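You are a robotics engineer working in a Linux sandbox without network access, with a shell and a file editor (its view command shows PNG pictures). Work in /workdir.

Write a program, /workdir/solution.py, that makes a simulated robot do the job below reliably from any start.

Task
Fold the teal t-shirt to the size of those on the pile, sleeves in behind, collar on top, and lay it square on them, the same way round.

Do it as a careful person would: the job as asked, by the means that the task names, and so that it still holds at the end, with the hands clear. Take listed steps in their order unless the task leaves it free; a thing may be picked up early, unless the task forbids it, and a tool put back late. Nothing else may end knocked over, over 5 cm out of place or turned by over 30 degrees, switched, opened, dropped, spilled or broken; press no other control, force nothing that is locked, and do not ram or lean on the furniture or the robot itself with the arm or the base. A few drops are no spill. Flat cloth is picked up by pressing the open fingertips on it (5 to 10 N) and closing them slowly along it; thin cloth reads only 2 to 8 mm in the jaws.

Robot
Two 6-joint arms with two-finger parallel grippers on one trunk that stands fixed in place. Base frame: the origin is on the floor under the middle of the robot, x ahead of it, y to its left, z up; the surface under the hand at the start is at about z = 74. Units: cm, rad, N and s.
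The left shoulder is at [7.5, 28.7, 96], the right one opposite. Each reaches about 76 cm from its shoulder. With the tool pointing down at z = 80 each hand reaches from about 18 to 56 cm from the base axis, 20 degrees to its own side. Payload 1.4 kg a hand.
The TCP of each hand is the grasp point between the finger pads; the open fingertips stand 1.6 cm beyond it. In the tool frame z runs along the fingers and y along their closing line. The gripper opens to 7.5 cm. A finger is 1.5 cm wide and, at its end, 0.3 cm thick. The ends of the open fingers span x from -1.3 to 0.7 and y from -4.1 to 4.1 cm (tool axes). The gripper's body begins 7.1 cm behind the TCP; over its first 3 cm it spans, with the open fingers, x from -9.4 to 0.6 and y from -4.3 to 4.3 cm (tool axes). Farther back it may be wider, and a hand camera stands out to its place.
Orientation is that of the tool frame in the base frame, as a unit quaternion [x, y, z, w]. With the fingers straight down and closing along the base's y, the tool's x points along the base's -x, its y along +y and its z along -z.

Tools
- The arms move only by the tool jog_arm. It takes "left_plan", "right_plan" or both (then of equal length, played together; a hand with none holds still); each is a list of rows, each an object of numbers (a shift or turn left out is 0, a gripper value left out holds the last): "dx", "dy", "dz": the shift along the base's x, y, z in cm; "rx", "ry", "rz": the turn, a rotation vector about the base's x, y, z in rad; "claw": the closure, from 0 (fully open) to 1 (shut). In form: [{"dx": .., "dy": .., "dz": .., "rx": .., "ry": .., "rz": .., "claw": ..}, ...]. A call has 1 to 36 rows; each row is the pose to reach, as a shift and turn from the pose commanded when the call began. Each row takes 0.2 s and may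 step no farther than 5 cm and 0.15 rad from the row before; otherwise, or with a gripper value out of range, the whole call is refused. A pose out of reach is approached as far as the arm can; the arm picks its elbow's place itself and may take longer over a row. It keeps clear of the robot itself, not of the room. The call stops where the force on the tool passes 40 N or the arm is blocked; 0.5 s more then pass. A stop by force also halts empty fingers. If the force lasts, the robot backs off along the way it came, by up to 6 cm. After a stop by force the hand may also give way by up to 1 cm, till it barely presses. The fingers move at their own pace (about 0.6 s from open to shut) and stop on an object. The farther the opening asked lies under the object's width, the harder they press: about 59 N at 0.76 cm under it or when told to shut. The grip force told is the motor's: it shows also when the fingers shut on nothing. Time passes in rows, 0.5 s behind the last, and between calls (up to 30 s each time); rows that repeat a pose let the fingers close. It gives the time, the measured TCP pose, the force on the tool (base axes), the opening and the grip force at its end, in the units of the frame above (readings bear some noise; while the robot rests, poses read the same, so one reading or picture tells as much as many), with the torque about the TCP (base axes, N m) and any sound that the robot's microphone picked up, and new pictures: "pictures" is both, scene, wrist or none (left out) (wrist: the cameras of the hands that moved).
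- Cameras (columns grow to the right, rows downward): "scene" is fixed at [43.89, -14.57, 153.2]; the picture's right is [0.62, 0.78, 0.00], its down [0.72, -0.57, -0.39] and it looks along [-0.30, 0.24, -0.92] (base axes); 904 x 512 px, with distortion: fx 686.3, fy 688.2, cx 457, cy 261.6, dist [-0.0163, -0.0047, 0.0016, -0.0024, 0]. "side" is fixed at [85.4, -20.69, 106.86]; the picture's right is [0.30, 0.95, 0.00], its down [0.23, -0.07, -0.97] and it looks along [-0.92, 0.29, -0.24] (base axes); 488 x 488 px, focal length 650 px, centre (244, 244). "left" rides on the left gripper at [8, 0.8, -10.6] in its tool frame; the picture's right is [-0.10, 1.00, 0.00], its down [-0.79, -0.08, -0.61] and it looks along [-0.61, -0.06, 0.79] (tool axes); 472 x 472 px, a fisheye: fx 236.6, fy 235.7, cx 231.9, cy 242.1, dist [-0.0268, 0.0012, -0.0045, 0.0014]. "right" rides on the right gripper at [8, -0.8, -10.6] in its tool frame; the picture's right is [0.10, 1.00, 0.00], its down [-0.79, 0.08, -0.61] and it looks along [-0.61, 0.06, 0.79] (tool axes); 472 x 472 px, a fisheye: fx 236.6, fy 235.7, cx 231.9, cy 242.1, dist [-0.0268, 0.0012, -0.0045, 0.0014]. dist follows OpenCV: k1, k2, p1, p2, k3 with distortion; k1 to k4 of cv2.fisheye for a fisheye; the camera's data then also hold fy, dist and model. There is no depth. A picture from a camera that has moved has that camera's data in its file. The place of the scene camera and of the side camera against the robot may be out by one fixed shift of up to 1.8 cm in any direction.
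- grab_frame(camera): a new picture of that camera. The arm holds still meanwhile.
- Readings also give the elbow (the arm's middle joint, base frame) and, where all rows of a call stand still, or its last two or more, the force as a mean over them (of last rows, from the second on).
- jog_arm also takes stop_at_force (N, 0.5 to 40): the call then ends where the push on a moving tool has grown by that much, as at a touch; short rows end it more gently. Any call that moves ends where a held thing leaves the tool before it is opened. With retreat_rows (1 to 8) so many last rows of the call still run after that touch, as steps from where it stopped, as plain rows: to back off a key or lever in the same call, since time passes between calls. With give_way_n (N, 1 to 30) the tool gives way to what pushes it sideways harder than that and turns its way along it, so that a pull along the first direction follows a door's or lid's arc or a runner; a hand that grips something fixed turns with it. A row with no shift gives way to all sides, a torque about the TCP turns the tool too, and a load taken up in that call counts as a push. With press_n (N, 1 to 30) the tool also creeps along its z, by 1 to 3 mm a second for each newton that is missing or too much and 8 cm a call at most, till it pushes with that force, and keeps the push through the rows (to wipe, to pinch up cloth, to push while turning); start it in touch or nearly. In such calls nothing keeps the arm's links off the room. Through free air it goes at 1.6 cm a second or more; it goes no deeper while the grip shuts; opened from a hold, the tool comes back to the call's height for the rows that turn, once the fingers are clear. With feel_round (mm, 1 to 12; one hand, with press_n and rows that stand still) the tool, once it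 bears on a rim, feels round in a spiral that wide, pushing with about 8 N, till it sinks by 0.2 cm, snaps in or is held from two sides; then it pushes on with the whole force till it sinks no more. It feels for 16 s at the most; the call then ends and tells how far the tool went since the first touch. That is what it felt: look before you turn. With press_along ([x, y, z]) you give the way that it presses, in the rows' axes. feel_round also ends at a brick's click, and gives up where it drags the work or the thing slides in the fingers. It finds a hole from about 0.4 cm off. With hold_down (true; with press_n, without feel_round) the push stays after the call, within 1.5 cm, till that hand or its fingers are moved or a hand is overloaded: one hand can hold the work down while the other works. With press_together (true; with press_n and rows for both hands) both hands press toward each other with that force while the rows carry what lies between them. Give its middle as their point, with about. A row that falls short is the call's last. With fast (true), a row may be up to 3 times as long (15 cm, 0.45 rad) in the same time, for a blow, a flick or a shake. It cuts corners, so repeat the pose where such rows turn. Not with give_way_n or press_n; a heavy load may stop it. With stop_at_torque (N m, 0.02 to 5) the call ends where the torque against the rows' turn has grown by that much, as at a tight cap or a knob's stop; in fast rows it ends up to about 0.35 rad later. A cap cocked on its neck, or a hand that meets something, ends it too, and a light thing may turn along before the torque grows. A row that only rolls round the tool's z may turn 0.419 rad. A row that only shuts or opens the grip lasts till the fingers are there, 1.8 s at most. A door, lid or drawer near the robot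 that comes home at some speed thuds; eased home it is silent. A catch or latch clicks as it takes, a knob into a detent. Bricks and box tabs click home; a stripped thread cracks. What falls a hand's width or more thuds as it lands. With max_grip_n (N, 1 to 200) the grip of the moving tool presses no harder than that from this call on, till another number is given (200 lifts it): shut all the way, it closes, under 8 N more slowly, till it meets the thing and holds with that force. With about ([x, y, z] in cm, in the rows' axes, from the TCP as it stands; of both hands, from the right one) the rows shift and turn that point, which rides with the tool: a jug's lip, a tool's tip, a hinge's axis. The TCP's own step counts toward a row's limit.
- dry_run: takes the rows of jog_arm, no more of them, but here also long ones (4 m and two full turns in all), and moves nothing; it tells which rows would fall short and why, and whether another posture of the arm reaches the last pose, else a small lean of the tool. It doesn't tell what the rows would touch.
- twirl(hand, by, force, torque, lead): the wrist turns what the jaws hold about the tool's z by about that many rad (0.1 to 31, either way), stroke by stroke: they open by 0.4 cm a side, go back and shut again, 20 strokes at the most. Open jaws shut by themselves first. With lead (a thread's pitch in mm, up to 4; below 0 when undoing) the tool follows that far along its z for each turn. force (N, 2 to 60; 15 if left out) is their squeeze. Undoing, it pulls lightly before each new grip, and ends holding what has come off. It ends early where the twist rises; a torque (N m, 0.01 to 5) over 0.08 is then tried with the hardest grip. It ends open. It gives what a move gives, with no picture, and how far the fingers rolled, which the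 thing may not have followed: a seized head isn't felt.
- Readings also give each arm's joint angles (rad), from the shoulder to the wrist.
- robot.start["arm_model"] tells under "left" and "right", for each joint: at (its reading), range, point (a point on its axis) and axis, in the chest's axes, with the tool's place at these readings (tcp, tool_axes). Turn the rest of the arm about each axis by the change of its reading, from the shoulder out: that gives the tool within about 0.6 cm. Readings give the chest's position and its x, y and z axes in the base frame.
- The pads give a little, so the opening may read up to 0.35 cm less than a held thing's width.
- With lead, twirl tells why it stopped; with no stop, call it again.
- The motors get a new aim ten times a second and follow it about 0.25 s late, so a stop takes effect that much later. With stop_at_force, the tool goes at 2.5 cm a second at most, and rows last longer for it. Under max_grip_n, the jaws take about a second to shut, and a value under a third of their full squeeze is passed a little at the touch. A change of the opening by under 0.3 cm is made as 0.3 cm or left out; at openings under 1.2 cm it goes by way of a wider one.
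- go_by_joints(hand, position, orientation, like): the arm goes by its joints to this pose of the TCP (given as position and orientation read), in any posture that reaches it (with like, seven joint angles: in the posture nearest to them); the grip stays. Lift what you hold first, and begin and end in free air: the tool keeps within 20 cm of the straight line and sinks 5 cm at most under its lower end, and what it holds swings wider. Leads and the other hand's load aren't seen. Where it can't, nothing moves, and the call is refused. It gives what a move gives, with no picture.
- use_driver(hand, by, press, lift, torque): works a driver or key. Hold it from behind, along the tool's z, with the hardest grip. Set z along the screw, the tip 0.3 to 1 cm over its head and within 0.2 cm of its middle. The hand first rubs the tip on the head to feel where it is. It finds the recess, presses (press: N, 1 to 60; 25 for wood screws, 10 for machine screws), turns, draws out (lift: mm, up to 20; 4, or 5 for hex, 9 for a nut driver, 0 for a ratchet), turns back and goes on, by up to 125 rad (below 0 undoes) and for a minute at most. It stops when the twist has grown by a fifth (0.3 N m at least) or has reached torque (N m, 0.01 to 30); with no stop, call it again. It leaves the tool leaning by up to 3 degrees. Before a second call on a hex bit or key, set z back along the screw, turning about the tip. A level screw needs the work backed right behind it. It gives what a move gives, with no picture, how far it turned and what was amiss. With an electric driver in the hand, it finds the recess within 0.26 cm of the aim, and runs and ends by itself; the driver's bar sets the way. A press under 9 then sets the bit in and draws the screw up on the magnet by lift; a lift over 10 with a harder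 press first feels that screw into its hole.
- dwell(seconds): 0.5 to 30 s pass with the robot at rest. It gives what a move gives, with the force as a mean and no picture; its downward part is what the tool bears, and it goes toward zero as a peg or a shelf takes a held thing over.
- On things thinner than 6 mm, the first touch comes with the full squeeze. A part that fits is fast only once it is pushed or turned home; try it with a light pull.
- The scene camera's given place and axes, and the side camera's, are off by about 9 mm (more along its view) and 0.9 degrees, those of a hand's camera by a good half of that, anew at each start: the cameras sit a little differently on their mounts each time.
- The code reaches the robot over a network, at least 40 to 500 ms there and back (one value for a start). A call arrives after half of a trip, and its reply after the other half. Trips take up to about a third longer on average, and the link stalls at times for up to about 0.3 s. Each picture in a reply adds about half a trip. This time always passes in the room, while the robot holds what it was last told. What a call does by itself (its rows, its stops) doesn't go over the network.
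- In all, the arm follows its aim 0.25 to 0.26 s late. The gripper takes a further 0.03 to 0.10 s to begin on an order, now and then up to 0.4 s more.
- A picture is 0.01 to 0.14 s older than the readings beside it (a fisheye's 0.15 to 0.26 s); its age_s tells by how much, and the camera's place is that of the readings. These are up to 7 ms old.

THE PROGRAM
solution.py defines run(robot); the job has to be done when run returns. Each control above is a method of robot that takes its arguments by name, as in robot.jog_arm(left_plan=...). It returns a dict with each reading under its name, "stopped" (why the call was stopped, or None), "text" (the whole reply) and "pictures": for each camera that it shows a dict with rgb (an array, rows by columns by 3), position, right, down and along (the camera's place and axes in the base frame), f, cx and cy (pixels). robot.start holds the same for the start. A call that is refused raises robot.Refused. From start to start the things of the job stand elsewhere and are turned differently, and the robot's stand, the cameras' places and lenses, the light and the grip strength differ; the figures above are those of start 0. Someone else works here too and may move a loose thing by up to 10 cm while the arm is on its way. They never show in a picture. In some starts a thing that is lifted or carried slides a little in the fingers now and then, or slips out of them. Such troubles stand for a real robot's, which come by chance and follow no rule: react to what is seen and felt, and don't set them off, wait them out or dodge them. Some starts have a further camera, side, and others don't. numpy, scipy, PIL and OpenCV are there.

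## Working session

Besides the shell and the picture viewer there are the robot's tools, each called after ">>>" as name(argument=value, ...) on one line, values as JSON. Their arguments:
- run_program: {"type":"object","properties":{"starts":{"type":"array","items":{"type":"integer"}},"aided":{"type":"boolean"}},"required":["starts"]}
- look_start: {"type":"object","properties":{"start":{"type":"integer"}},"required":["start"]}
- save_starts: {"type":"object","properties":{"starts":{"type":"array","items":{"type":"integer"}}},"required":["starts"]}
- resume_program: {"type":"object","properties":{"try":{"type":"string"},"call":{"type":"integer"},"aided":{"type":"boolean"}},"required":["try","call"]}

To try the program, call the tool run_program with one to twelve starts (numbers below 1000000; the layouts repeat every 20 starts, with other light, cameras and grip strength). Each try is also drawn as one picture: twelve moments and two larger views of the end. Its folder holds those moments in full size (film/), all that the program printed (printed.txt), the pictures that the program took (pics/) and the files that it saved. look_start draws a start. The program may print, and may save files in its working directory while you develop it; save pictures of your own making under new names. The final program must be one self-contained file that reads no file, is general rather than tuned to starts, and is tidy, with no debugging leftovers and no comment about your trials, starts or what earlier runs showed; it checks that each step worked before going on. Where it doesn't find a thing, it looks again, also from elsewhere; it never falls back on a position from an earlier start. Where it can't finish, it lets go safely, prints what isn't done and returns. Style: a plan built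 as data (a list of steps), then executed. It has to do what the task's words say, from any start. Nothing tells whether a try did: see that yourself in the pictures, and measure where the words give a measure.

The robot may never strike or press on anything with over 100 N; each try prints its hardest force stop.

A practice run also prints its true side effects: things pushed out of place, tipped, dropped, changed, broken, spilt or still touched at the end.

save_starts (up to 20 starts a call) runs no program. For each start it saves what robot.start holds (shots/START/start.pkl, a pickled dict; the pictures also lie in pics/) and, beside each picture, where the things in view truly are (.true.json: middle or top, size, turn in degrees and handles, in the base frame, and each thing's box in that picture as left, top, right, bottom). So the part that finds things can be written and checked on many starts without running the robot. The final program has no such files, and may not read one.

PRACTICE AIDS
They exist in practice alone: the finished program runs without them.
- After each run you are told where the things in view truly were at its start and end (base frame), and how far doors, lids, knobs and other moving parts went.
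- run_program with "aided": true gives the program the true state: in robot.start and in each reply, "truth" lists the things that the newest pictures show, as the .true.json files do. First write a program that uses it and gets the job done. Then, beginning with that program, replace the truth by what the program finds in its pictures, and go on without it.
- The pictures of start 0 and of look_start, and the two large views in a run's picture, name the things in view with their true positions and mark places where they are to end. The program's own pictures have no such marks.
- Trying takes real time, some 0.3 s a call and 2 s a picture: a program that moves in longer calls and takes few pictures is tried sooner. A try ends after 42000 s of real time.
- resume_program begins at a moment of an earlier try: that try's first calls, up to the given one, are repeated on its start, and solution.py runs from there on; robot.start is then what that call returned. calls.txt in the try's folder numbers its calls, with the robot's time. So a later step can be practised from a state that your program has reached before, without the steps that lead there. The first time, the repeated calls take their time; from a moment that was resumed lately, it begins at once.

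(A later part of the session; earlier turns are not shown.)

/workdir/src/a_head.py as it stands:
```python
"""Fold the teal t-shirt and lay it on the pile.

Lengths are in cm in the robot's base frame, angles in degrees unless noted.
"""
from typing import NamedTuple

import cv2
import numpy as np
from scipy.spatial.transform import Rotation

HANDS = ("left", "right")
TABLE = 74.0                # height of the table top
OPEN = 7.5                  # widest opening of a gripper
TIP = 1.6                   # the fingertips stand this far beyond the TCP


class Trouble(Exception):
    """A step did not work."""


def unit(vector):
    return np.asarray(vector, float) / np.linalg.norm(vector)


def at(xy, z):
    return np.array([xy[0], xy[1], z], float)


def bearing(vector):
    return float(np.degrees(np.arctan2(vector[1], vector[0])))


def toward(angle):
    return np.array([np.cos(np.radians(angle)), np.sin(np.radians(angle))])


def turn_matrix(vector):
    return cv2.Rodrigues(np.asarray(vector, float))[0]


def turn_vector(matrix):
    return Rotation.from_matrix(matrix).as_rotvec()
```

```bash
cd /workdir; cat src/c_arm.py
```

```text
# ------------------------------------------------------------------ arms

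class Goal(NamedTuple):
    """Where the point between the fingertips is to be, and what the hand does there."""
    tip: np.ndarray
    tool: np.ndarray
    opening: float
    push: float = 0.0       # N, downward


def pointing(yaw, lean=0.0, heading=None):
    """The tool's axes. At yaw 0 the fingers close along y; they lean out toward the heading."""
    hinge = at(toward((yaw if heading is None else heading) - 90), 0)
    return turn_matrix(np.radians(lean) * hinge) @ turn_matrix([0, 0, np.radians(yaw)]) @ np.diag([-1.0, 1, -1])


def between(first, second, part):
    turn = turn_matrix(part * turn_vector(second.tool @ first.tool.T))
    return Goal(first.tip + part * (second.tip - first.tip), turn @ first.tool,
                second.opening, first.push + part * (second.push - first.push))


class Arm:
    """One arm: its kinematics, its joints' friction and what its camera tells of its readings' errors."""

    JOINTS = [0, 1, 3, 4, 5, 6]
    LAG_UP = np.array([0.005, 0.021, 0.014, 0.027, 0.019, 0.02])     # rad that a joint trails its aim
    LAG_DOWN = np.array([0.005, 0.030, 0.021, 0.027, 0.019, 0.02])
    STIFFNESS = np.array([8000, 8000, 8000, 1000, 1000, 1000])       # N cm / rad
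    OFF_JOINTS = [0, 3, 4, 5]                                        # whose readings may be off
    ERROR_SPREAD = np.radians([0.4, 3.0, 1.5, 2.5, 0.5, 0.5])        # of these, and of the camera's tilt

    def __init__(self, name, start):
        self.name = name
        model = {key: np.array(value, float) for key, value in start["arm_model"][name].items()}
        chest, axes = np.array(start["chest position"], float), np.array(start["chest axes"], float)
        self.zero, self.limits = model["at"][self.JOINTS], model["range"][self.JOINTS] + [0.012, -0.012]
        self.limits[2, 0] = 0.36                                     # never a straight elbow
        self.points = chest + model["point"][self.JOINTS] @ axes
        self.axes = np.array([unit(axis) for axis in model["axis"][self.JOINTS] @ axes])
        self.home = chest + model["tcp"] @ axes, Rotation.from_matrix((model["tool_axes"] @ axes).T).as_matrix()
        self.mounts, self.tilts, self.errors = [], [], np.zeros(6)
        self.offsets, self.shift = np.zeros(6), np.zeros(3)
        self.ahead = self.solve(Goal(at(self.points[0] + [30, 0, 0], TABLE + 10), pointing(0), 0), self.zero)[0]
        self.read(start)
        self.rest()

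    def read(self, reply):
        self.tcp = np.array(reply[self.name + "_position"], float)
        self.tool = Rotation.from_quat(reply[self.name + "_orientation"]).as_matrix()
        self.opening = float(reply[self.name + "_grip_width"])
        self.joints = np.array(reply[self.name + "_joint angles"], float)[self.JOINTS]

    def rest(self):
        """Take it that the arm aims at where it stands."""
        self.aim, self.lag = (self.tcp, self.tool), np.zeros(6)
        self.goal = Goal(*self.truly(self.joints)[:2], 0.0 if self.opening < 1 else self.opening)

    def forward(self, joints):
        """The TCP, the tool's axes, and how both go with each joint."""
        turn, shift, points, axes = np.eye(3), np.zeros(3), [], []
        for point, axis, angle in zip(self.points, self.axes, joints - self.zero):
            points.append(turn @ point + shift)
            axes.append(turn @ axis)
            turn = turn @ turn_matrix(axis * angle)
            shift = points[-1] - turn @ point
        tcp = turn @ self.home[0] + shift
        return tcp, turn @ self.home[1], np.cross(axes, tcp - points).T, np.array(axes).T

    def truly(self, joints):
        """As forward, but for the fingertips and with the readings' errors put right."""
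        tcp, tool, moves, turns = self.forward(joints + self.offsets)
        return tcp + TIP * tool[:, 2] + self.shift, tool, moves, turns

    def solve(self, goal, joints):
        """The joint readings at which the hand is truly at the goal, and by how many cm and degrees it misses."""
        low, high = self.limits[:, 0] + self.LAG_DOWN, self.limits[:, 1] - self.LAG_UP
        for _ in range(40):
            tip, tool, moves, turns = self.truly(joints)
            miss = np.r_[goal.tip - tip, 5 * turn_vector(goal.tool @ tool.T)]
            rates = np.vstack([moves, 5 * turns])
            step = np.linalg.solve(rates.T @ rates + 0.3 * np.eye(6), rates.T @ miss)
            rates[:, ((joints <= low) & (step < 0)) | ((joints >= high) & (step > 0))] = 0
            step = np.linalg.solve(rates.T @ rates + 0.3 * np.eye(6), rates.T @ miss)
            joints = np.clip(joints + step * min(1, 0.3 / (np.abs(step).max() + 1e-9)), low, high)
            if np.abs(step).max() < 3e-4:
                break
        return joints, np.linalg.norm(miss[:3]), np.degrees(np.linalg.norm(miss[3:]) / 5)

    def aims(self, goals):
        """The poses to command, so that the soft, sticking joints bring the hand through these goals."""
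        joints = moved = self.joints
        result = []
        for goal in goals:
            joints = self.solve(goal, joints)[0]
            going = np.abs(joints - moved) > 0.003
            self.lag = np.where(going, np.where(joints > moved, self.LAG_UP, -self.LAG_DOWN), self.lag)
            moved = np.where(going, joints, moved)
            press = -goal.push * self.forward(joints)[2][2] / self.STIFFNESS
            result.append(self.forward(np.clip(joints + self.lag + press, *self.limits.T))[:2])
        return result

    def view(self, picture):
        """The picture with its true pose; it also improves what is known of the arm's errors."""
        view = View(picture, self.tcp, self.tool, self.opening)
        mount = view.mount() if self.opening > 3 else None
        if mount is not None:
            self.mounts.append(mount)
        tcp, tool, _, turns = self.forward(self.joints)
        rates = np.c_[turns[:, self.OFF_JOINTS], tool[:, :2]]
        self.tilts.append((rates, *view.tilt(np.zeros(3), 3.5)))
        design, seen, doubt = (np.concatenate(part) for part in zip(*self.tilts))
        doubt = np.radians(0.3) + 2 * doubt
        for tolerance in (99, 3, 1.5, 1.5):
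            weight = doubt ** -2 / (1 + ((design @ self.errors - seen) / (tolerance * doubt)) ** 2)
            self.errors = np.linalg.solve((design.T * weight) @ design + np.diag(self.ERROR_SPREAD ** -2),
                                          (design.T * weight) @ seen)
        self.offsets[self.OFF_JOINTS] = self.errors[:4]
        # With the hand straight ahead and pointing down, the TCP is where it is read.
        self.shift = self.forward(self.ahead)[0] - self.forward(self.ahead + self.offsets)[0]
        mount = np.median(self.mounts, 0) if self.mounts else (view.place - view.tcp) @ view.tool
        view.put_right(self.forward(self.joints + self.offsets)[0] + self.shift - tcp,
                       view.tilt(rates @ self.errors, 0.3)[0], mount)
        return view


class Hands:
    """Moves both arms along paths of goals."""

    def __init__(self, robot):
        self.robot = robot
        self.arms = {name: Arm(name, robot.start) for name in HANDS}

    def __getitem__(self, name):
        return self.arms[name]

    def move(self, paths, step=3.5, wait=0, **options):
        """Go through the goals of each path, the hands in step, by about `step` cm a row."""
        fine = {name: [] for name in paths}
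        last = {name: self[name].goal for name in paths}
        for goals in zip(*paths.values()):
            count = max(max(np.linalg.norm(goal.tip - last[name].tip) / step,
                            np.linalg.norm(turn_vector(goal.tool @ last[name].tool.T)) / 0.115, 1)
                        for name, goal in zip(paths, goals))
            count = int(np.ceil(count - 0.05))
            for name, goal in zip(paths, goals):
                fine[name] += [between(last[name], goal, (i + 1) / count) for i in range(count)]
                last[name] = goal
        rows = self.rows({name: goals + goals[-1:] * wait for name, goals in fine.items()})
        for first in range(0, len(rows), 36):
            self.jog(rows[first:first + 36], options)
        for name in paths:
            self[name].goal = last[name]

    def rows(self, paths):
        """Rows of (TCP, tool, opening) for each hand, with no step longer than the robot takes."""
        last, rows = {name: self[name].aim for name in paths}, []
        for index, aims in enumerate(zip(*[self[name].aims(goals) for name, goals in paths.items()])):
            steps = {name: (tcp - last[name][0], turn_vector(tool @ last[name][1].T))
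                     for name, (tcp, tool) in zip(paths, aims)}
            count = 1 + int(max(max(np.linalg.norm(shift) / 4.95, np.linalg.norm(turn) / 0.147)
                                for shift, turn in steps.values()))
            for part in np.arange(1, count + 1) / count:
                rows.append({name: (last[name][0] + part * shift, turn_matrix(part * turn) @ last[name][1],
                                    paths[name][index].opening) for name, (shift, turn) in steps.items()})
            last = dict(zip(paths, aims))
        return rows

    def jog(self, rows, options):
        plans = {}
        for name in rows[0]:
            tcp, tool = self[name].aim
            plans[name + "_plan"] = [
                dict(zip(("dx", "dy", "dz", "rx", "ry", "rz", "claw"), map(float, (
                    *(row[name][0] - tcp), *turn_vector(row[name][1] @ tool.T),
                    np.clip(1 - row[name][2] / OPEN, 0, 1))))) for row in rows]
        reply = self.robot.jog_arm(**plans, **options)
        for arm in self.arms.values():
            arm.read(reply)
        cut_short = reply["stopped"] or next((line for line in reply["text"].splitlines() if "approached as far" in line), None)
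        for name in rows[0]:
            self[name].aim = rows[-1][name][:2]
            if cut_short:
                self[name].rest()
        if cut_short:
            raise Trouble("a move was cut short: " + cut_short)

    def view(self, name):
        return self[name].view(self.robot.grab_frame(camera=name)["pictures"][name])
```

```bash
cd /workdir; cat dev/e3.py; cat dev/geo.py; cat dev/tile.py
```

```text
def run(robot):
    b=Bot(robot); k=(number()//20)%12
    A,H=[(0,0),(1,1),(2,2),(3,0),(4,1),(5,3),(6,0),(7,2),(1,3),(2,0),(8,1),(9,2)][k]
    print('VARIANT',A,H)
    try:
        T,ang=frame16(robot.start)
        gl=T(37.6,18.0); gr=T(24.8,-16.5); RL=o2(-98+ang); RR=o2(90+ang); wr=5; zr=74.3; D=39.5
        if A==3: gr=T(29.3,-8.3); RR=o2(45+ang); wr=6; zr=76.3; D=29.5
        if A==4: gr=T(24.6,-14.3); D=37
        if A==5: gr=T(25.0,-17.8); RR=o2(20+ang); D=40
        if A==8: gr=T(24.0,-16.5); wr=3.5
        if A==9: gr=T(25.8,-11.5); RR=o2(65+ang); wr=6; zr=76.3; D=33
        b.move('over',left=(P(gl,82),RL,claw(4.5)),right=(P(gr,82),RR,claw(wr)),step=5,hold=1,pictures='wrist')
        b.move('pinch',left=pinch_path(gl,RL,4.5),right=pinch_path(gr,RR,wr,zr),step=3,pictures='wrist')
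        xf=27; yl=22; yr=yl-D; x0=xf+27; yw=90 if A!=5 else 30
        zz=3 if A in (3,9) else 0
        b.move('lift',left=[(P(gl,84),None,1),((x0-8,yl,100),ori(-90,25,0),1),((x0,yl,115),ori(-90,50,0),1)],right=[(P(gr,84),None,1),((x0-8,yr,99),ori(yw,25,0),1),((x0,yr,114+zz),ori(yw,50,0),1)],hold=1,step=5,pictures='wrist'); tell(b)
        L=[((x0-2,yl,107),ori(-90,40,0)),((xf+8,yl,92),ori(-90,10,0)),((xf-1,yl,82),ori(-90))]
        R=[((x0-2,yr,104+zz),ori(yw,40,0)),((xf+8,yr,88+zz),ori(yw,10,0)),((xf+1,yr,77.5),ori(yw))]
        Lf=[((xf+2,yl,81),),((xf+4.5,yl,77.5),)]; Rf=[(None,),(None,)]
        if A in (1,4,5,8):
            R[1]=((xf+14,yr,95),ori(yw,15,0)); R[2]=((xf+10,yr,91),ori(yw,10,0))
            Lf=[((xf+2,yl-2,81),),((xf+4.5,yl-2,77.5),),((xf+4.5,yl,77.5),)]; Rf=[(None,),(None,),((xf+1,yr,77.5),ori(yw))]
        if A==2:
            Lf+=[((xf+4.5,yl-2,77.5),),(None,),((xf+4.5,yl,77.5),)]; Rf+=[((xf+13,yr+2,94),),(None,),((xf+1,yr,77.5),)]
        if A in (3,9):
            R[2]=((xf-1,yr,82),ori(yw)); Rf=[((xf+2,yr,81),),((xf+5,yr,77.5),)]
        if A==6:
            L[2]=((xf-4,yl,79),ori(-90)); R[2]=((xf-2,yr,77.5),ori(yw)); Lf=[(None,)]; Rf=[(None,)]
        b.move('lay',left=L+Lf,right=R+Rf,step=3.5,pictures='wrist'); tell(b)
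        pl,pr=b.cmd['left'][0],b.cmd['right'][0]; sg=1 if A in (3,9) else -1; sl=-1 if A==6 else 1
        b.move('release',left=[(pl+[sl*0.7,0,0],None,claw(2)),(pl+[sl*1.4,0,0],None,claw(3.5)),(pl+[sl*3.5,0,0.5],),(pl+[sl*3.5,0,10],)],right=[(pr+[sg*0.7,0,0],None,claw(2)),(pr+[sg*1.4,0,0],None,claw(3.5)),(pr+[sg*3.5,0,0.5],),(pr+[sg*2,0,10],)],step=2)
        look(b)
        if A==7:
            S,a=shirt_frame(b.last); g=np.array(thing(b.last)['own_corners'][3][:2])+[-0.5,0]; R7=o2(90+a)
            b.move('over7',right=(P(g,82),R7,claw(4)),step=5,pictures='wrist')
            b.move('pinch7',right=pinch_path(g,R7,4,75.0),step=3,pictures='wrist')
            e=S(8,5)
            b.move('pull7',right=[(P(g,84),),(P(e,77.5),),(P(e,77.4),None,claw(2)),(P(e,77.3),None,claw(4)),(P(e,77.2),),(P(e,88),)],step=3)
            look(b)
        S,a=shirt_frame(b.last); tip=np.array(thing(b.last)['own_corners'][2][:2]); u=S(1,0)-S(0,0); v=S(0,1)-S(0,0)
        ts,tt=(tip-S(0,0))@u,(tip-S(0,0))@v; print('tip s,t',ts,tt)
        gl=S(39,16.0); gr=S(ts+1,tt-0.3); RL=o2(-90+a,15); RR=o2(72+a,25)
        b.move('over2',left=(P(gl,82),RL,claw(4.5)),right=(P(gr,82),RR,claw(5)),step=5,hold=1,pictures='wrist')
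        b.move('pinch2',left=pinch_path(gl,RL,4.5),right=pinch_path(gr,RR,5),step=3,pictures='wrist')
        if A==6:
            b.move('hang',left=[(P(gl,84),None,1),((44,21,100),ori(-90,25,0)),((30,21,116),ori(-90,45,0))],right=[(P(gr,84),None,1),((44,-9,104),ori(72,30,0)),((30,-9,122),ori(72,58,0))],hold=1,step=5,pictures='wrist'); tell(b)
            b.move('lay2',left=[((40,21,104),ori(-90,30,0)),((56,21,82),ori(-90,15,0)),((53,21,81),o2(-90,15)),((50.5,21,77.5),)],right=[((40,-9,111),ori(72,40,0)),((57,-9,89),ori(72,25,0)),((49,-9,86),o2(72,15)),((42.5,-9,77.5),)],step=3.5,pictures='wrist'); tell(b)
        else:
            L=[];R=[]; tf=9.4
            for th in (30,60,90,120,150,180):
                c,s=np.cos(np.radians(th)),np.sin(np.radians(th))
                rl=14.0-tf-0.5; rr=tt-2.3-tf-0.5
                L.append((P(S(39,tf+rl*c+0.5),76.8+rl*s+0.7*th/180),None,1)); R.append((P(S(ts+1,tf+rr*c+0.5),76.8+rr*s*0.85+th/180),o2(72+a+18*th/180,25-25*th/180),1))
            b.move('fold2',left=L,right=R,step=3.5,pictures='wrist'); tell(b)
        pl,pr=b.cmd['left'][0],b.cmd['right'][0]
        b.move('release',left=[(pl+[-0.7,0,0],None,claw(2)),(pl+[-1.4,0,0],None,claw(3.5)),(pl+[-3.5,0,0.5],),(pl+[-3.5,0,10],)],right=[(pr+[-0.7,0,0],None,claw(2)),(pr+[-1.4,0,0],None,claw(3.5)),(pr+[-3.5,0,0.5],),(pr+[-2,0,10],)],step=2)
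        look(b)
        if A==6: return
        def arc(s0,s1,t,Rs,n=8,hh=0.8):
            m=(s0+s1)/2; r=(s0-s1)/2
            return [(P(S(m+r*np.cos(np.pi*i/n),t),76.8+2.0*i/n+hh*abs(r)*np.sin(np.pi*i/n)),Rs(i/n),1) for i in range(1,n+1)]
        def rel(h,sg):
            p=b.cmd[h][0]; d=np.r_[u,0]*sg
            return [(p+0.7*d,None,claw(2)),(p+1.4*d,None,claw(3.5)),(p+3.5*d+[0,0,0.5],),(p+3.5*d+[0,0,10],)]
        if H==0:
            g=S(40.3,0); R0=o2(a-10)
            b.move('over3',left=(P(g,82),R0,claw(6)),right=((32,-38,97),o2(0)),step=5,pictures='wrist')
            b.move('pinch3',left=pinch_path(g,R0,6),step=3,pictures='wrist')
            b.move('fold3',left=arc(37.5,7,0,lambda f:o2(a-10,20*f)),step=4,pictures='both'); b.move('release',left=rel('left',-1),step=2)
        if H==1:
            g=S(1.5,0); R0=o2(a+5)
            b.move('over3',right=(P(g,82),R0,claw(6)),step=5,pictures='wrist')
            b.move('pinch3',right=pinch_path(g,R0,6),step=3,pictures='wrist')
            b.move('fold3',right=arc(4,39,0,lambda f:ori(a+5,35*f,50)),step=4,pictures='both'); b.move('release',right=rel('right',1),step=2)
        if H==2:
            gl=S(40.3,-6.3); gr=S(39,7); RL=o2(a-20); RR=o2(a+50,38)
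            b.move('over3',left=(P(gl,82),RL,claw(5)),right=(P(gr,82),RR,claw(6)),step=5,pictures='wrist')
            b.move('pinch3',left=pinch_path(gl,RL,5),right=pinch_path(gr,RR,6),step=3,pictures='wrist')
            b.move('fold3',left=arc(38,6.5,-6.3,lambda f:ori(a-20,15*f,-60)),right=arc(38,6.5,7,lambda f:o2(a+50,38-10*f)),step=4,pictures='both'); b.move('release',left=rel('left',-1),right=rel('right',-1),step=2)
        if H==3:
            gl=S(1.5,-6.8); gr=S(1.5,7); RL=o2(a-35,18); RR=o2(a+15,5)
            b.move('over3',left=(P(gl,82),RL,claw(5.5)),right=(P(gr,82),RR,claw(5.5)),step=5,pictures='wrist')
            b.move('pinch3',left=pinch_path(gl,RL,5.5),right=pinch_path(gr,RR,5.5),step=3,pictures='wrist')
            b.move('fold3',left=arc(4,39,-6.8,lambda f:ori(a-35,18-3*f,-35-40*f)),right=arc(4,39,7,lambda f:ori(a+15,5+35*f,45)),step=4,pictures='both'); b.move('release',left=rel('left',1),right=rel('right',1),step=2)
        look(b); b.snap('side')
    finally:
        b.save()
import cv2, numpy as np, pickle, json
def project(cam, P):
    P=np.asarray(P,float); d=P-np.asarray(cam['position'])
    x=d@np.asarray(cam['right']); y=d@np.asarray(cam['down']); z=d@np.asarray(cam['along'])
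    fy=cam.get('fy',cam['f']); k=cam.get('dist')
    if cam.get('model')=='fisheye':
        r=np.hypot(x,y)+1e-9; th=np.arctan2(r,z); t2=th*th
        td=th*(1+t2*(k[0]+t2*(k[1]+t2*(k[2]+t2*k[3]))))
        u,v=x/r*td,y/r*td
    else:
        u,v=x/z,y/z
        if k is not None:
            r2=u*u+v*v; s=1+r2*(k[0]+r2*(k[1]+r2*k[4]))
            u,v=u*s+2*k[2]*u*v+k[3]*(r2+2*u*u), v*s+k[2]*(r2+2*v*v)+2*k[3]*u*v
    return np.stack([cam['cx']+cam['f']*u,cam['cy']+fy*v],-1)
def ortho(cam, x0,x1,y0,y1,ppc,z=74.5):
    xs=x1-np.arange(int((x1-x0)*ppc))/ppc; ys=y1-np.arange(int((y1-y0)*ppc))/ppc
    X,Y=np.meshgrid(xs,ys,indexing='ij')
    uv=project(cam,np.stack([X,Y,np.full_like(X,z)],-1)).astype(np.float32)
    return cv2.remap(np.ascontiguousarray(cam['rgb'][:,:,::-1]),uv[...,0],uv[...,1],cv2.INTER_CUBIC)
def grid(im,x0,x1,y0,y1,ppc,step=10):
    im=im.copy()
    for x in range(int(np.ceil(x0/step))*step,int(x1)+1,step):
        for y in range(int(np.ceil(y0/step))*step,int(y1)+1,step):
            cv2.drawMarker(im,(int((y1-y)*ppc),int((x1-x)*ppc)),(0,0,255),cv2.MARKER_CROSS,6)
        cv2.putText(im,str(x),(2,int((x1-x)*ppc)+4),0,0.4,(0,0,255),1)
    for y in range(int(np.ceil(y0/step))*step,int(y1)+1,step):
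        cv2.putText(im,str(y),(int((y1-y)*ppc)-8,im.shape[0]-4),0,0.4,(0,0,255),1)
    return im
def truth(d,n='000'):
    import glob
    seen={}
    for f in glob.glob(f'{d}/pics/{n}_*.true.json'):
        for t in json.load(open(f))['things']: seen[t['name']]=t
    return seen
import sys, cv2, numpy as np
# tile.py out cols height files...
out,cols,H=sys.argv[1],int(sys.argv[2]),int(sys.argv[3]); ims=[]
for f in sys.argv[4:]:
    im=cv2.imread(f); im=cv2.resize(im,(int(im.shape[1]*H/im.shape[0]),H),interpolation=cv2.INTER_AREA if H<im.shape[0] else cv2.INTER_CUBIC)
    cv2.putText(im,f.split('/')[-1][:-4],(3,14),0,0.5,(0,255,255),1); ims.append(im)
rows=[np.hstack(ims[i:i+cols]) for i in range(0,len(ims),cols)]
W=max(r.shape[1] for r in rows)
cv2.imwrite(out,np.vstack([np.pad(r,((0,0),(0,W-r.shape[1]),(0,0))) for r in rows]),[1,88])
```

```bash
cd /workdir; cat dev/lib.py; cat dev/t7.py; cat dev/e4.py
```

```text
import numpy as np, cv2, pickle, time, os, json
from scipy.spatial.transform import Rotation as Rot
DOWN=np.diag([-1.,1,-1])
HANDS=('left','right')
def ori(yaw=0,lean=0,head=0):
    h=np.radians(head)
    return Rot.from_rotvec(np.radians(lean)*np.array([np.sin(h),-np.cos(h),0])).as_matrix()@Rot.from_euler('z',yaw,degrees=True).as_matrix()@DOWN
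class Bot:
    def __init__(s,robot,verbose=False):
        s.r=robot; s.last=robot.start; s.verbose=verbose
        s.cmd={h:s.pose(h) for h in HANDS}; s.claw={h:1-s.last[h+'_grip_width']/7.51 for h in HANDS}
        s.log=[]; s.t0=time.time()
    def pose(s,h):
        return np.array(s.last[h+'_position'],float),Rot.from_quat(s.last[h+'_orientation']).as_matrix()
    def note(s,tag,rep):
        d={k:v for k,v in rep.items() if k!='pictures'}; d['tag']=tag; d['cmd']=dict(s.cmd)
        d['pictures']=rep.get('pictures',{}); s.log.append(d)
        o=f"[{tag}] t={rep.get('time_s')} real={time.time()-s.t0:.0f} stop={rep.get('stopped')}"
        for h in HANDS:
            if h+'_position' in rep:
                o+=f"\n    {h[0]} p={rep[h+'_position']} err={np.round(np.array(rep[h+'_position'])-s.cmd[h][0],2).tolist()} F={rep[h+'_wrist_force']} w={rep[h+'_grip_width']} g={rep[h+'_grasp_force']}"
        open('log.txt','a').write(o+'\n')
    def save(s):
        pickle.dump(s.log,open('log.pkl','wb'))
    def rows(s,paths,tag='rows',**kw):
        n=len(next(iter(paths.values())))
        for a in range(0,n,36):
            plans={}
            for h,path in paths.items():
                p0,R0=s.cmd[h]; plan=[]
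                for p,R,c in path[a:a+36]:
                    d=p-p0; r=Rot.from_matrix(R@R0.T).as_rotvec()
                    row=dict(zip(('dx','dy','dz','rx','ry','rz'),map(float,(*d,*r))))
                    if c is not None: row['claw']=float(np.clip(c,0,1)); s.claw[h]=c
                    plan.append(row)
                plans[h+'_plan']=plan; s.cmd[h]=(np.array(p),R)
            k=dict(kw)
            if a+36<n: k.pop('pictures',None)
            s.last=s.r.jog_arm(**plans,**k); s.note(tag,s.last)
            if s.last['stopped']:
                for h in paths: s.cmd[h]=s.pose(h)
                break
        return s.last
    def move(s,tag='move',step=4.0,hold=0,**kw):
        goals={h:kw.pop(h) for h in HANDS if h in kw}
        goals={h:(g if isinstance(g,list) else [g]) for h,g in goals.items()}
        cur={h:(*s.cmd[h],s.claw[h]) for h in goals}; paths={h:[] for h in goals}
        for i in range(len(next(iter(goals.values())))):
            seg={}; n=1
            for h in goals:
                g=tuple(goals[h][i])+(None,None)
                p=cur[h][0] if g[0] is None else np.array(g[0],float); R=cur[h][1] if g[1] is None else g[1]; c=g[2]
                r=Rot.from_matrix(R@cur[h][1].T).as_rotvec(); seg[h]=(p,R,c,r)
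                n=max(n,int(np.ceil(np.linalg.norm(p-cur[h][0])/step-1e-6)),int(np.ceil(np.linalg.norm(r)/0.14)))
            for h,(p,R,c,r) in seg.items():
                p0,R0,c0=cur[h]
                for k in range(1,n+1):
                    paths[h].append((p0+(p-p0)*k/n,Rot.from_rotvec(r*k/n).as_matrix()@R0,None if c is None else c0+(c-c0)*k/n))
                cur[h]=(p,R,c0 if c is None else c)
        for h in paths: paths[h]+= [paths[h][-1]]*hold
        return s.rows(paths,tag,**kw)
    def snap(s,*cams):
        for c in cams:
            rep=s.r.grab_frame(camera=c)
            d={k:v for k,v in rep.items()}; d['tag']='snap'; s.log.append(d)
            if s.verbose: print(rep['text'])
        return rep
def thing(rep,name='teal t-shirt'):
    for t in rep.get('truth',[]):
        if t['name']==name: return t
def frame16(rep):
    t=thing(rep); a=np.array([33.4,-14.4]); b=np.array([38.2,20.4]); A=np.array(t['neck'][:2]); B=np.array(t['own_corners'][0][:2])
    ang=np.arctan2(*(B-A)[::-1])-np.arctan2(*(b-a)[::-1]); c,s=np.cos(ang),np.sin(ang)
    return (lambda x,y: A+np.array([[c,-s],[s,c]])@(np.array([x,y])-a)), np.degrees(ang)
def P(xy,z): return np.array([xy[0],xy[1],z],float)
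def tell(b,tag=''):
    t=thing(b.last)
    pass
def o2(yaw,pitch=0,roll=0):
    return Rot.from_euler('ZYX',[yaw,-pitch,roll],degrees=True).as_matrix()@DOWN
def number():
    return int(os.getcwd().split('start')[-1].split('_')[0])
def claw(w): return 1-w/7.5
def pinch_path(g,R,w,z=74.3):
    c0=claw(w)
    return [(P(g,77),R,c0),(P(g,z+0.3),),(P(g,z+0.24),)]+[(P(g,z+0.24-0.06*(i+1)),None,c0+(1-c0)*min(1,(i+1)/4)) for i in range(7)]
def shirt_frame(rep,corner=1):
    t=thing(rep); N=np.array(t['neck'][:2]); C=np.array(t['own_corners'][corner][:2]); d=C-N
    a=np.arctan2(d[1],d[0])+(1 if corner else -1)*np.arcsin(16.5/np.linalg.norm(d))
    u=np.array([np.cos(a),np.sin(a)]); v=np.array([u[1],-u[0]])
    return (lambda s,t: N+s*u+t*v), np.degrees(a)-90
def look(b,x=36,y=0):
    b.move('look',left=((32,36,97),o2(-30),0),right=((x+3,y-2,102),o2(0,8),0),step=5,hold=1,pictures='both'); tell(b)
import sys,pickle,glob,time; sys.path.insert(0,'dev')
exec(open('src/a_head.py').read()+open('src/b_view.py').read())
import geo
np.set_printoptions(precision=1,suppress=True,linewidth=200)
def mk(r,h,p=None): return View(p or r['pictures'][h],np.array(r[h+'_position']),Rotation.from_quat(r[h+'_orientation']).as_matrix(),r[h+'_grip_width'])
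ims=[]
def show(v,z,B,truth):
    cam=dict(rgb=v.rgb,position=v.place,right=v.axes[0],down=v.axes[1],along=v.axes[2],f=v.focal[0],fy=v.focal[1],cx=v.centre[0],cy=v.centre[1],dist=v.dist,model='fisheye')
    im=geo.ortho(cam,*B,z=z); im=np.clip((im/255.)**0.8*255*1.1,0,255).astype(np.uint8); im=geo.grid(im,*B,step=5)
    t=[t for t in truth if 'teal' in t['name']][0]
    for p in t['own_corners']+[t['neck']]+t['corners']: cv2.circle(im,(int((B[3]-p[1])*B[4]),int((B[1]-p[0])*B[4])),3,(0,255,255),-1)
    ims.append(im)
B=(20,62,-27,28,13)
L=pickle.load(open('runs/006_start4/log.pkl','rb')); v=mk(L[0],'right',L[2]['pictures']['right']); v.put_right(v.mount()); show(v,75,B,L[0]['truth'])
for d,n in (('005_start18',0),('005_start18',1),('005_start198',1)):
    r=[r for r in pickle.load(open(f'runs/{d}/log.pkl','rb')) if r['tag']=='look'][n]; v=mk(r,'right'); v.put_right(v.mount()); show(v,74.7,B,r['truth'])
cv2.imwrite('view/a.jpg',np.vstack([np.hstack(ims[i:i+2]) for i in (0,2)]))
def dry(b,goals):
    plans={}
    for h,path in goals.items():
        p0,R0=b.cmd[h]
        plans[h+'_plan']=[dict(zip(('dx','dy','dz','rx','ry','rz'),map(float,(*(np.array(p)-p0),*Rot.from_matrix(R@R0.T).as_rotvec())))) for p,R in path]
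    try: r=b.r.dry_run(**plans); return r['text'],{k:v for k,v in r.items() if k not in('text','pictures')}
    except b.r.Refused as e: return 'REFUSED '+str(e),{}
def run(robot):
    b=Bot(robot); k=number()%20; rng=np.random.default_rng(k)
    try:
        if k<6:
            seq=[dict(left=((32,36,95),o2(-30,5),0),right=((34,-6,101),o2(15,18),0)),
                 dict(right=((36,-32,100),o2(0,12),0),left=((34,10,101),o2(-15,18),0)),
                 dict(left=((42,20,83),o2(-98),0),right=((30,-17,83),o2(90),0)),
                 dict(left=((53,19,83),o2(-90,15),0),right=((58,-12,83),o2(72,25),0)),
                 dict(left=((41,19,83),o2(-90,5),0),right=((40,-12,83),o2(85,5),0)),
                 dict(left=((32,36,95),o2(-30,5),0),right=((34,-6,101),o2(15,18),0)),
                 dict(left=((30,-14,84),o2(-35,18),0),right=((44,-14,84),o2(15,5),0)),
                 dict(left=((32,36,95),o2(-30,5),0),right=((36,-8,84),o2(10,0),0)),
                 dict(right=((30,-36,86),o2(85,0),0)),
                 dict(right=((36,-32,100),o2(0,12),0))]
            for i,g in enumerate(seq):
                b.move('pose',**g,step=5,hold=1,pictures='wrist'); b.snap(*g)
                for j in range(3):
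                    d={h:(b.cmd[h][0]+rng.normal(0,1,3)*[1,1,0.5]*(1,2,0.5)[j]*(i!=6)+[0,0,(-1,1,0)[j]],) for h in g}
                    b.move('jig',**d)
        else:
            out=[]
            b.move('pose',left=((30,-10,90),o2(-35,18),0),right=((45,-18,90),o2(15,5),0),step=5)
            ys=np.arange(-14,27,4.)
            for ly,ll,lh in [(ly,ll,lh) for ly in ((-35,-10,-60) if k==6 else (-90,15,35)) for ll,lh in ((18,-45),(30,-70),(35,-20),(35,-100),(0,0))]:
                for ry,rl,rh in [(ry,rl,rh) for ry in (15,50,90) for rl,rh in ((25,45),(25,90),(40,70),(40,100))]:
                    t,d=dry(b,dict(left=[((30,y,79),ori(ly,ll,lh)) for y in ys],right=[((44,y,79),ori(ry,rl,rh)) for y in ys]))
                    out.append(((ly,ll,lh),(ry,rl,rh),t,d))
            pickle.dump(out,open('dry.pkl','wb'))
    finally:
        b.save()
```

View /workdir/start0/pics/000_scene.png

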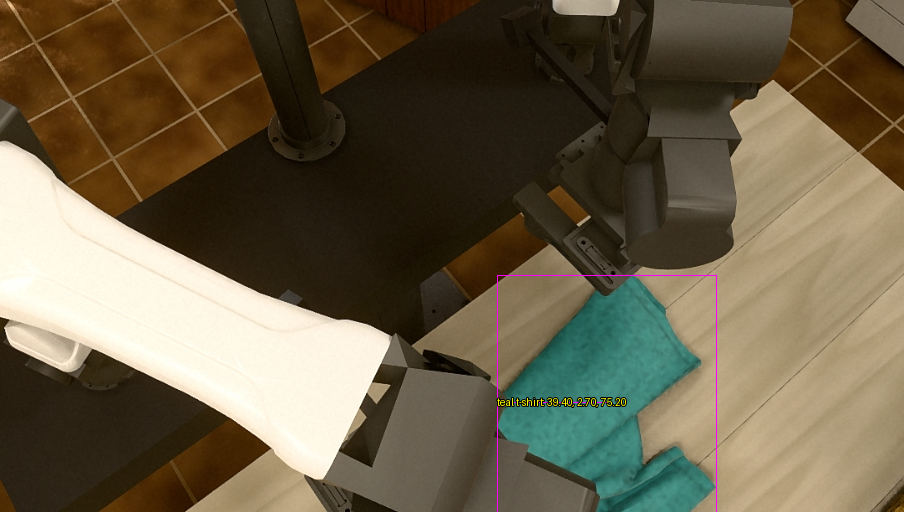

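```bash
cd /workdir; ls -t view | head -60; ls runs/005_start18 runs/005_start18/*/ | head -100; cat shots/16/pics/000_scene.true.json | head -c 4000
```

```text
a.jpg
cal.pkl
b.jpg
c.jpg
m_side.jpg
m_left.jpg
m_right.jpg
m_scene.jpg
runs/005_start18:
calls.txt
film
film.png
log.pkl
pics
printed.txt
solution.py

runs/005_start18/film/:
00_0s.png
01_14s.png
02_21s.png
03_27s.png
04_40s.png
05_46s.png
06_46s.png
07_50s.png
08_62s.png
09_66s.png
10_71s.png
11_72s.png

runs/005_start18/pics/:
000_left.json
000_left.png
000_right.json
000_right.png
000_scene.json
000_scene.png
000_side.json
000_side.png
001_left.json
001_left.png
001_right.json
001_right.png
002_left.json
002_left.png
002_right.json
002_right.png
004_left.json
004_left.png
004_right.json
004_right.png
005_left.json
005_left.png
005_right.json
005_right.png
008_left.json
008_left.png
008_right.json
008_right.png
008_scene.json
008_scene.png
009_left.json
009_left.png
009_right.json
009_right.png
010_left.json
010_left.png
010_right.json
010_right.png
012_left.json
012_left.png
012_right.json
012_right.png
015_left.json
015_left.png
015_right.json
015_right.png
015_scene.json
015_scene.png
016_left.json
016_left.png
016_right.json
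016_right.png
017_left.json
017_left.png
019_left.json
019_left.png
019_scene.json
019_scene.png
021_left.json
021_left.png
021_right.json
021_right.png
021_scene.json
021_scene.png
022_side.json
022_side.png
{"time_s": 0.0, "things": [{"name": "teal t-shirt", "centre": [31.4, 3.2, 75.2], "corners": [[38.9, -12.9, 74.2], [38.6, 20.3, 74.2], [24.0, 24.2, 74.6], [24.3, -18.0, 75.6]], "top_z": 77.5, "own_corners": [[38.2, 20.4, 75.1], [33.8, 17.5, 74.2], [45.7, 8.2, 74.8], [33.2, -6.4, 74.6]], "lies_open": 0.47, "neck": [33.4, -14.4, 74.2], "box": [504, 72, 719, 430]}, {"name": "folded yellow t-shirt", "centre": [38.2, -41.2, 77.1], "size": [18.9, 22.9, 2.1], "yaw": -76.0, "tilt": 0, "foot_top_z": [76.1, 78.2]}, {"name": "folded white t-shirt", "centre": [38.0, -40.3, 75.0], "size": [18.9, 22.9, 2.1], "yaw": -78.0, "tilt": 0, "foot_top_z": [73.8, 76.2]}, {"name": "wooden cruet stand", "centre": [63.6, -34.0, 75.3], "size": [22.4, 8.0, 2.6], "yaw": 90.0, "tilt": 0, "foot_top_z": [74.0, 76.6]}, {"name": "checked napkin", "centre": [68.9, -0.5, 75.3], "corners": [[74.2, -18.6, 74.0], [83.1, 14.2, 74.0], [57.3, 17.0, 74.0], [58.0, -17.0, 74.0]], "top_z": 78.0, "own_corners": [[83.1, 14.2, 74.0], [57.3, 17.0, 74.0], [58.0, -17.0, 74.0], [74.2, -18.6, 74.0]], "lies_open": 0.65, "box": [799, 151, 921, 452]}]}
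```

```bash
cd /workdir; cat dev/looks.py; cat dev/ov.py; cat dev/t10.py | head -60; python - <<'E'
import cv2
im=cv2.imread('runs/005_start18/film.png'); print(im.shape)
E
```

```text
import sys; sys.path.insert(0,'dev')
from geo import *
import glob
# looks.py out run nth cols [B]
out,run,nth,cols=sys.argv[1],sys.argv[2],int(sys.argv[3]),int(sys.argv[4]); ims=[]
a=list(map(float,(sys.argv[5] if len(sys.argv)>5 else '20,64,-27,28,8.5,74.6').split(','))); B=a[:5]
for d in sorted(glob.glob(f'runs/{run}_*'),key=lambda d:int(d.split('start')[-1])):
    L=[r for r in pickle.load(open(d+'/log.pkl','rb')) if r['tag']=='look']
    if nth>=len(L): continue
    im=ortho(L[nth]['pictures']['right'],*B,z=a[5]); im=np.clip((im/255.)**0.8*255*1.1,0,255).astype(np.uint8); im=grid(im,*B,step=10)
    cv2.putText(im,d.split('start')[-1],(30,18),0,0.6,(255,0,0),2); ims.append(im)
while len(ims)%cols: ims.append(np.zeros_like(ims[0]))
cv2.imwrite(out,np.vstack([np.hstack(ims[i:i+cols]) for i in range(0,len(ims),cols)]),[1,88])
import sys; sys.path.insert(0,'dev')
from geo import *
# ov.py out "x0,x1,y0,y1,ppc,z" cols run:idx:cam ...
out=sys.argv[1]; a=list(map(float,sys.argv[2].split(','))); B=a[:5]; z=a[5]; cols=int(sys.argv[3]); ims=[]
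for s in sys.argv[4:]:
    run,idx,cam=s.split(':')
    import glob
    d=glob.glob(f'runs/{run}*')[0]
    c=json.load(open(f'{d}/pics/{int(idx):03d}_{cam}.json')); c['rgb']=cv2.imread(f'{d}/pics/{int(idx):03d}_{cam}.png')[:,:,::-1]
    im=ortho(c,*B,z=z); im=np.clip((im/255.)**0.8*255*1.1,0,255).astype(np.uint8); im=grid(im,*B,step=5)
    cv2.putText(im,s,(30,14),0,0.5,(255,0,0),1); ims.append(im)
while len(ims)%cols: ims.append(np.zeros_like(ims[0]))
cv2.imwrite(out,np.vstack([np.hstack(ims[i:i+cols]) for i in range(0,len(ims),cols)]),[1,88])
import sys,pickle,glob,time; sys.path.insert(0,'dev')
exec(''.join(open(f'src/{f}.py').read() for f in ('a_head','b_view','c_arm')))
from scipy.optimize import least_squares
np.set_printoptions(precision=1,suppress=True,linewidth=200)
I=pickle.load(open('view/cal.pkl','rb'))
for k in range(6):
    s=pickle.load(open(f'shots/{k}/start.pkl','rb'))
    for h in HANDS:
        A=Arm(h,s); its=[i for i in I if i['k']==k and i['h']==h]; J=[A.forward(i['q']) for i in its]
        def res(x,full=False):
            o=[np.r_[(j[2]@np.radians(x[:6])+x[6:9]-i['d'])/0.25,(j[3]@x[:6]+j[1]@x[9:12]-np.degrees(i['e']))/0.4] for i,j in zip(its,J)]
            return np.array(o) if full else np.r_[np.ravel(o),x[:6]/3,x[6:9]/3,x[9:]/0.5]
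        r=least_squares(res,np.zeros(12),loss='soft_l1'); R=res(r.x,True)
        print(k,h[0],'dq',r.x[:6],'t',r.x[6:9],'m',r.x[9:],'median res',np.median(np.abs(R[:,:3]),0)*2.5,'mm; max',np.abs(R[:,:3]).max(0)*2.5, ' err at start pose',J[0][2]@np.radians(r.x[:6])+r.x[6:9])
(1000, 1280, 3)
```

View /workdir/view/a.jpg

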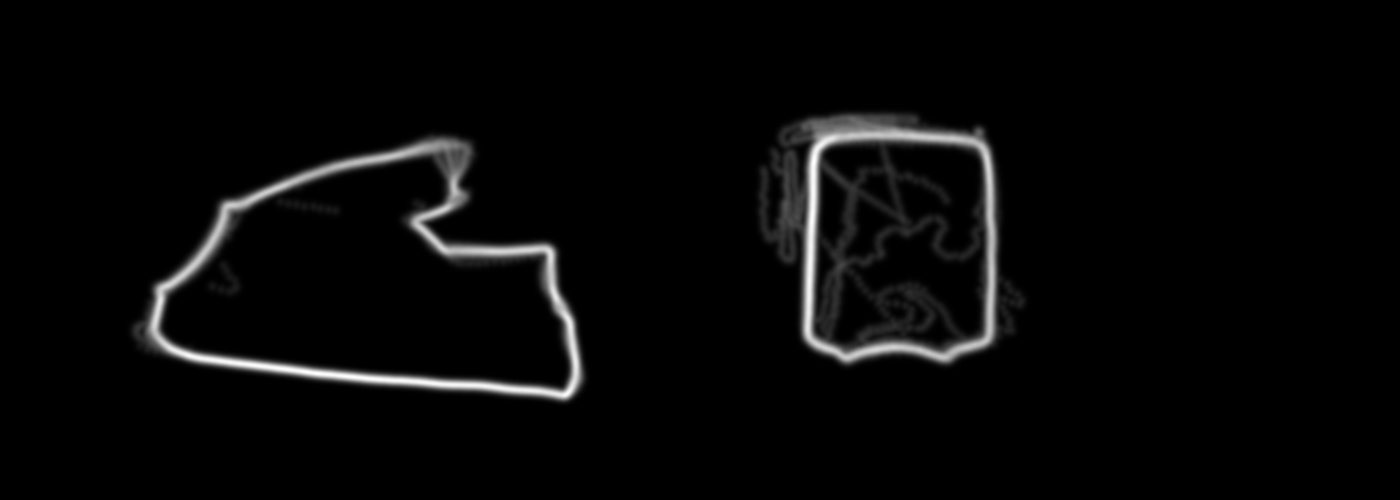

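View /workdir/runs/005_start18/film.png

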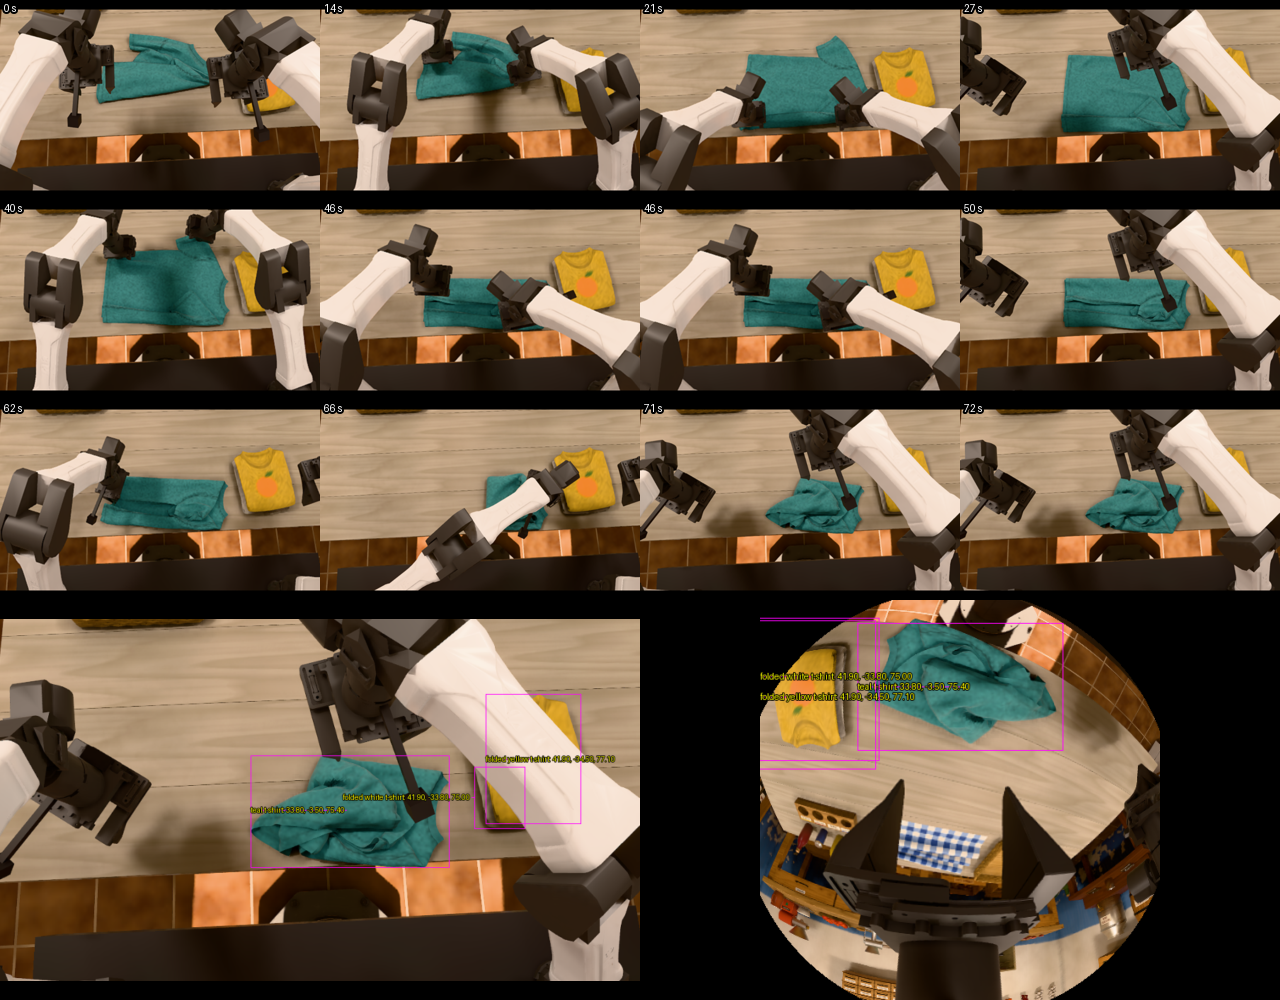

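```bash
cd /workdir; python dev/looks.py view/a.jpg 005 0 4 20,64,-27,28,7,74.6; python dev/looks.py view/b.jpg 005 1 4 20,64,-27,28,7,74.6; python dev/looks.py view/c.jpg 005 2 4 20,64,-27,28,7,75.6
```

```text
(no output)
```

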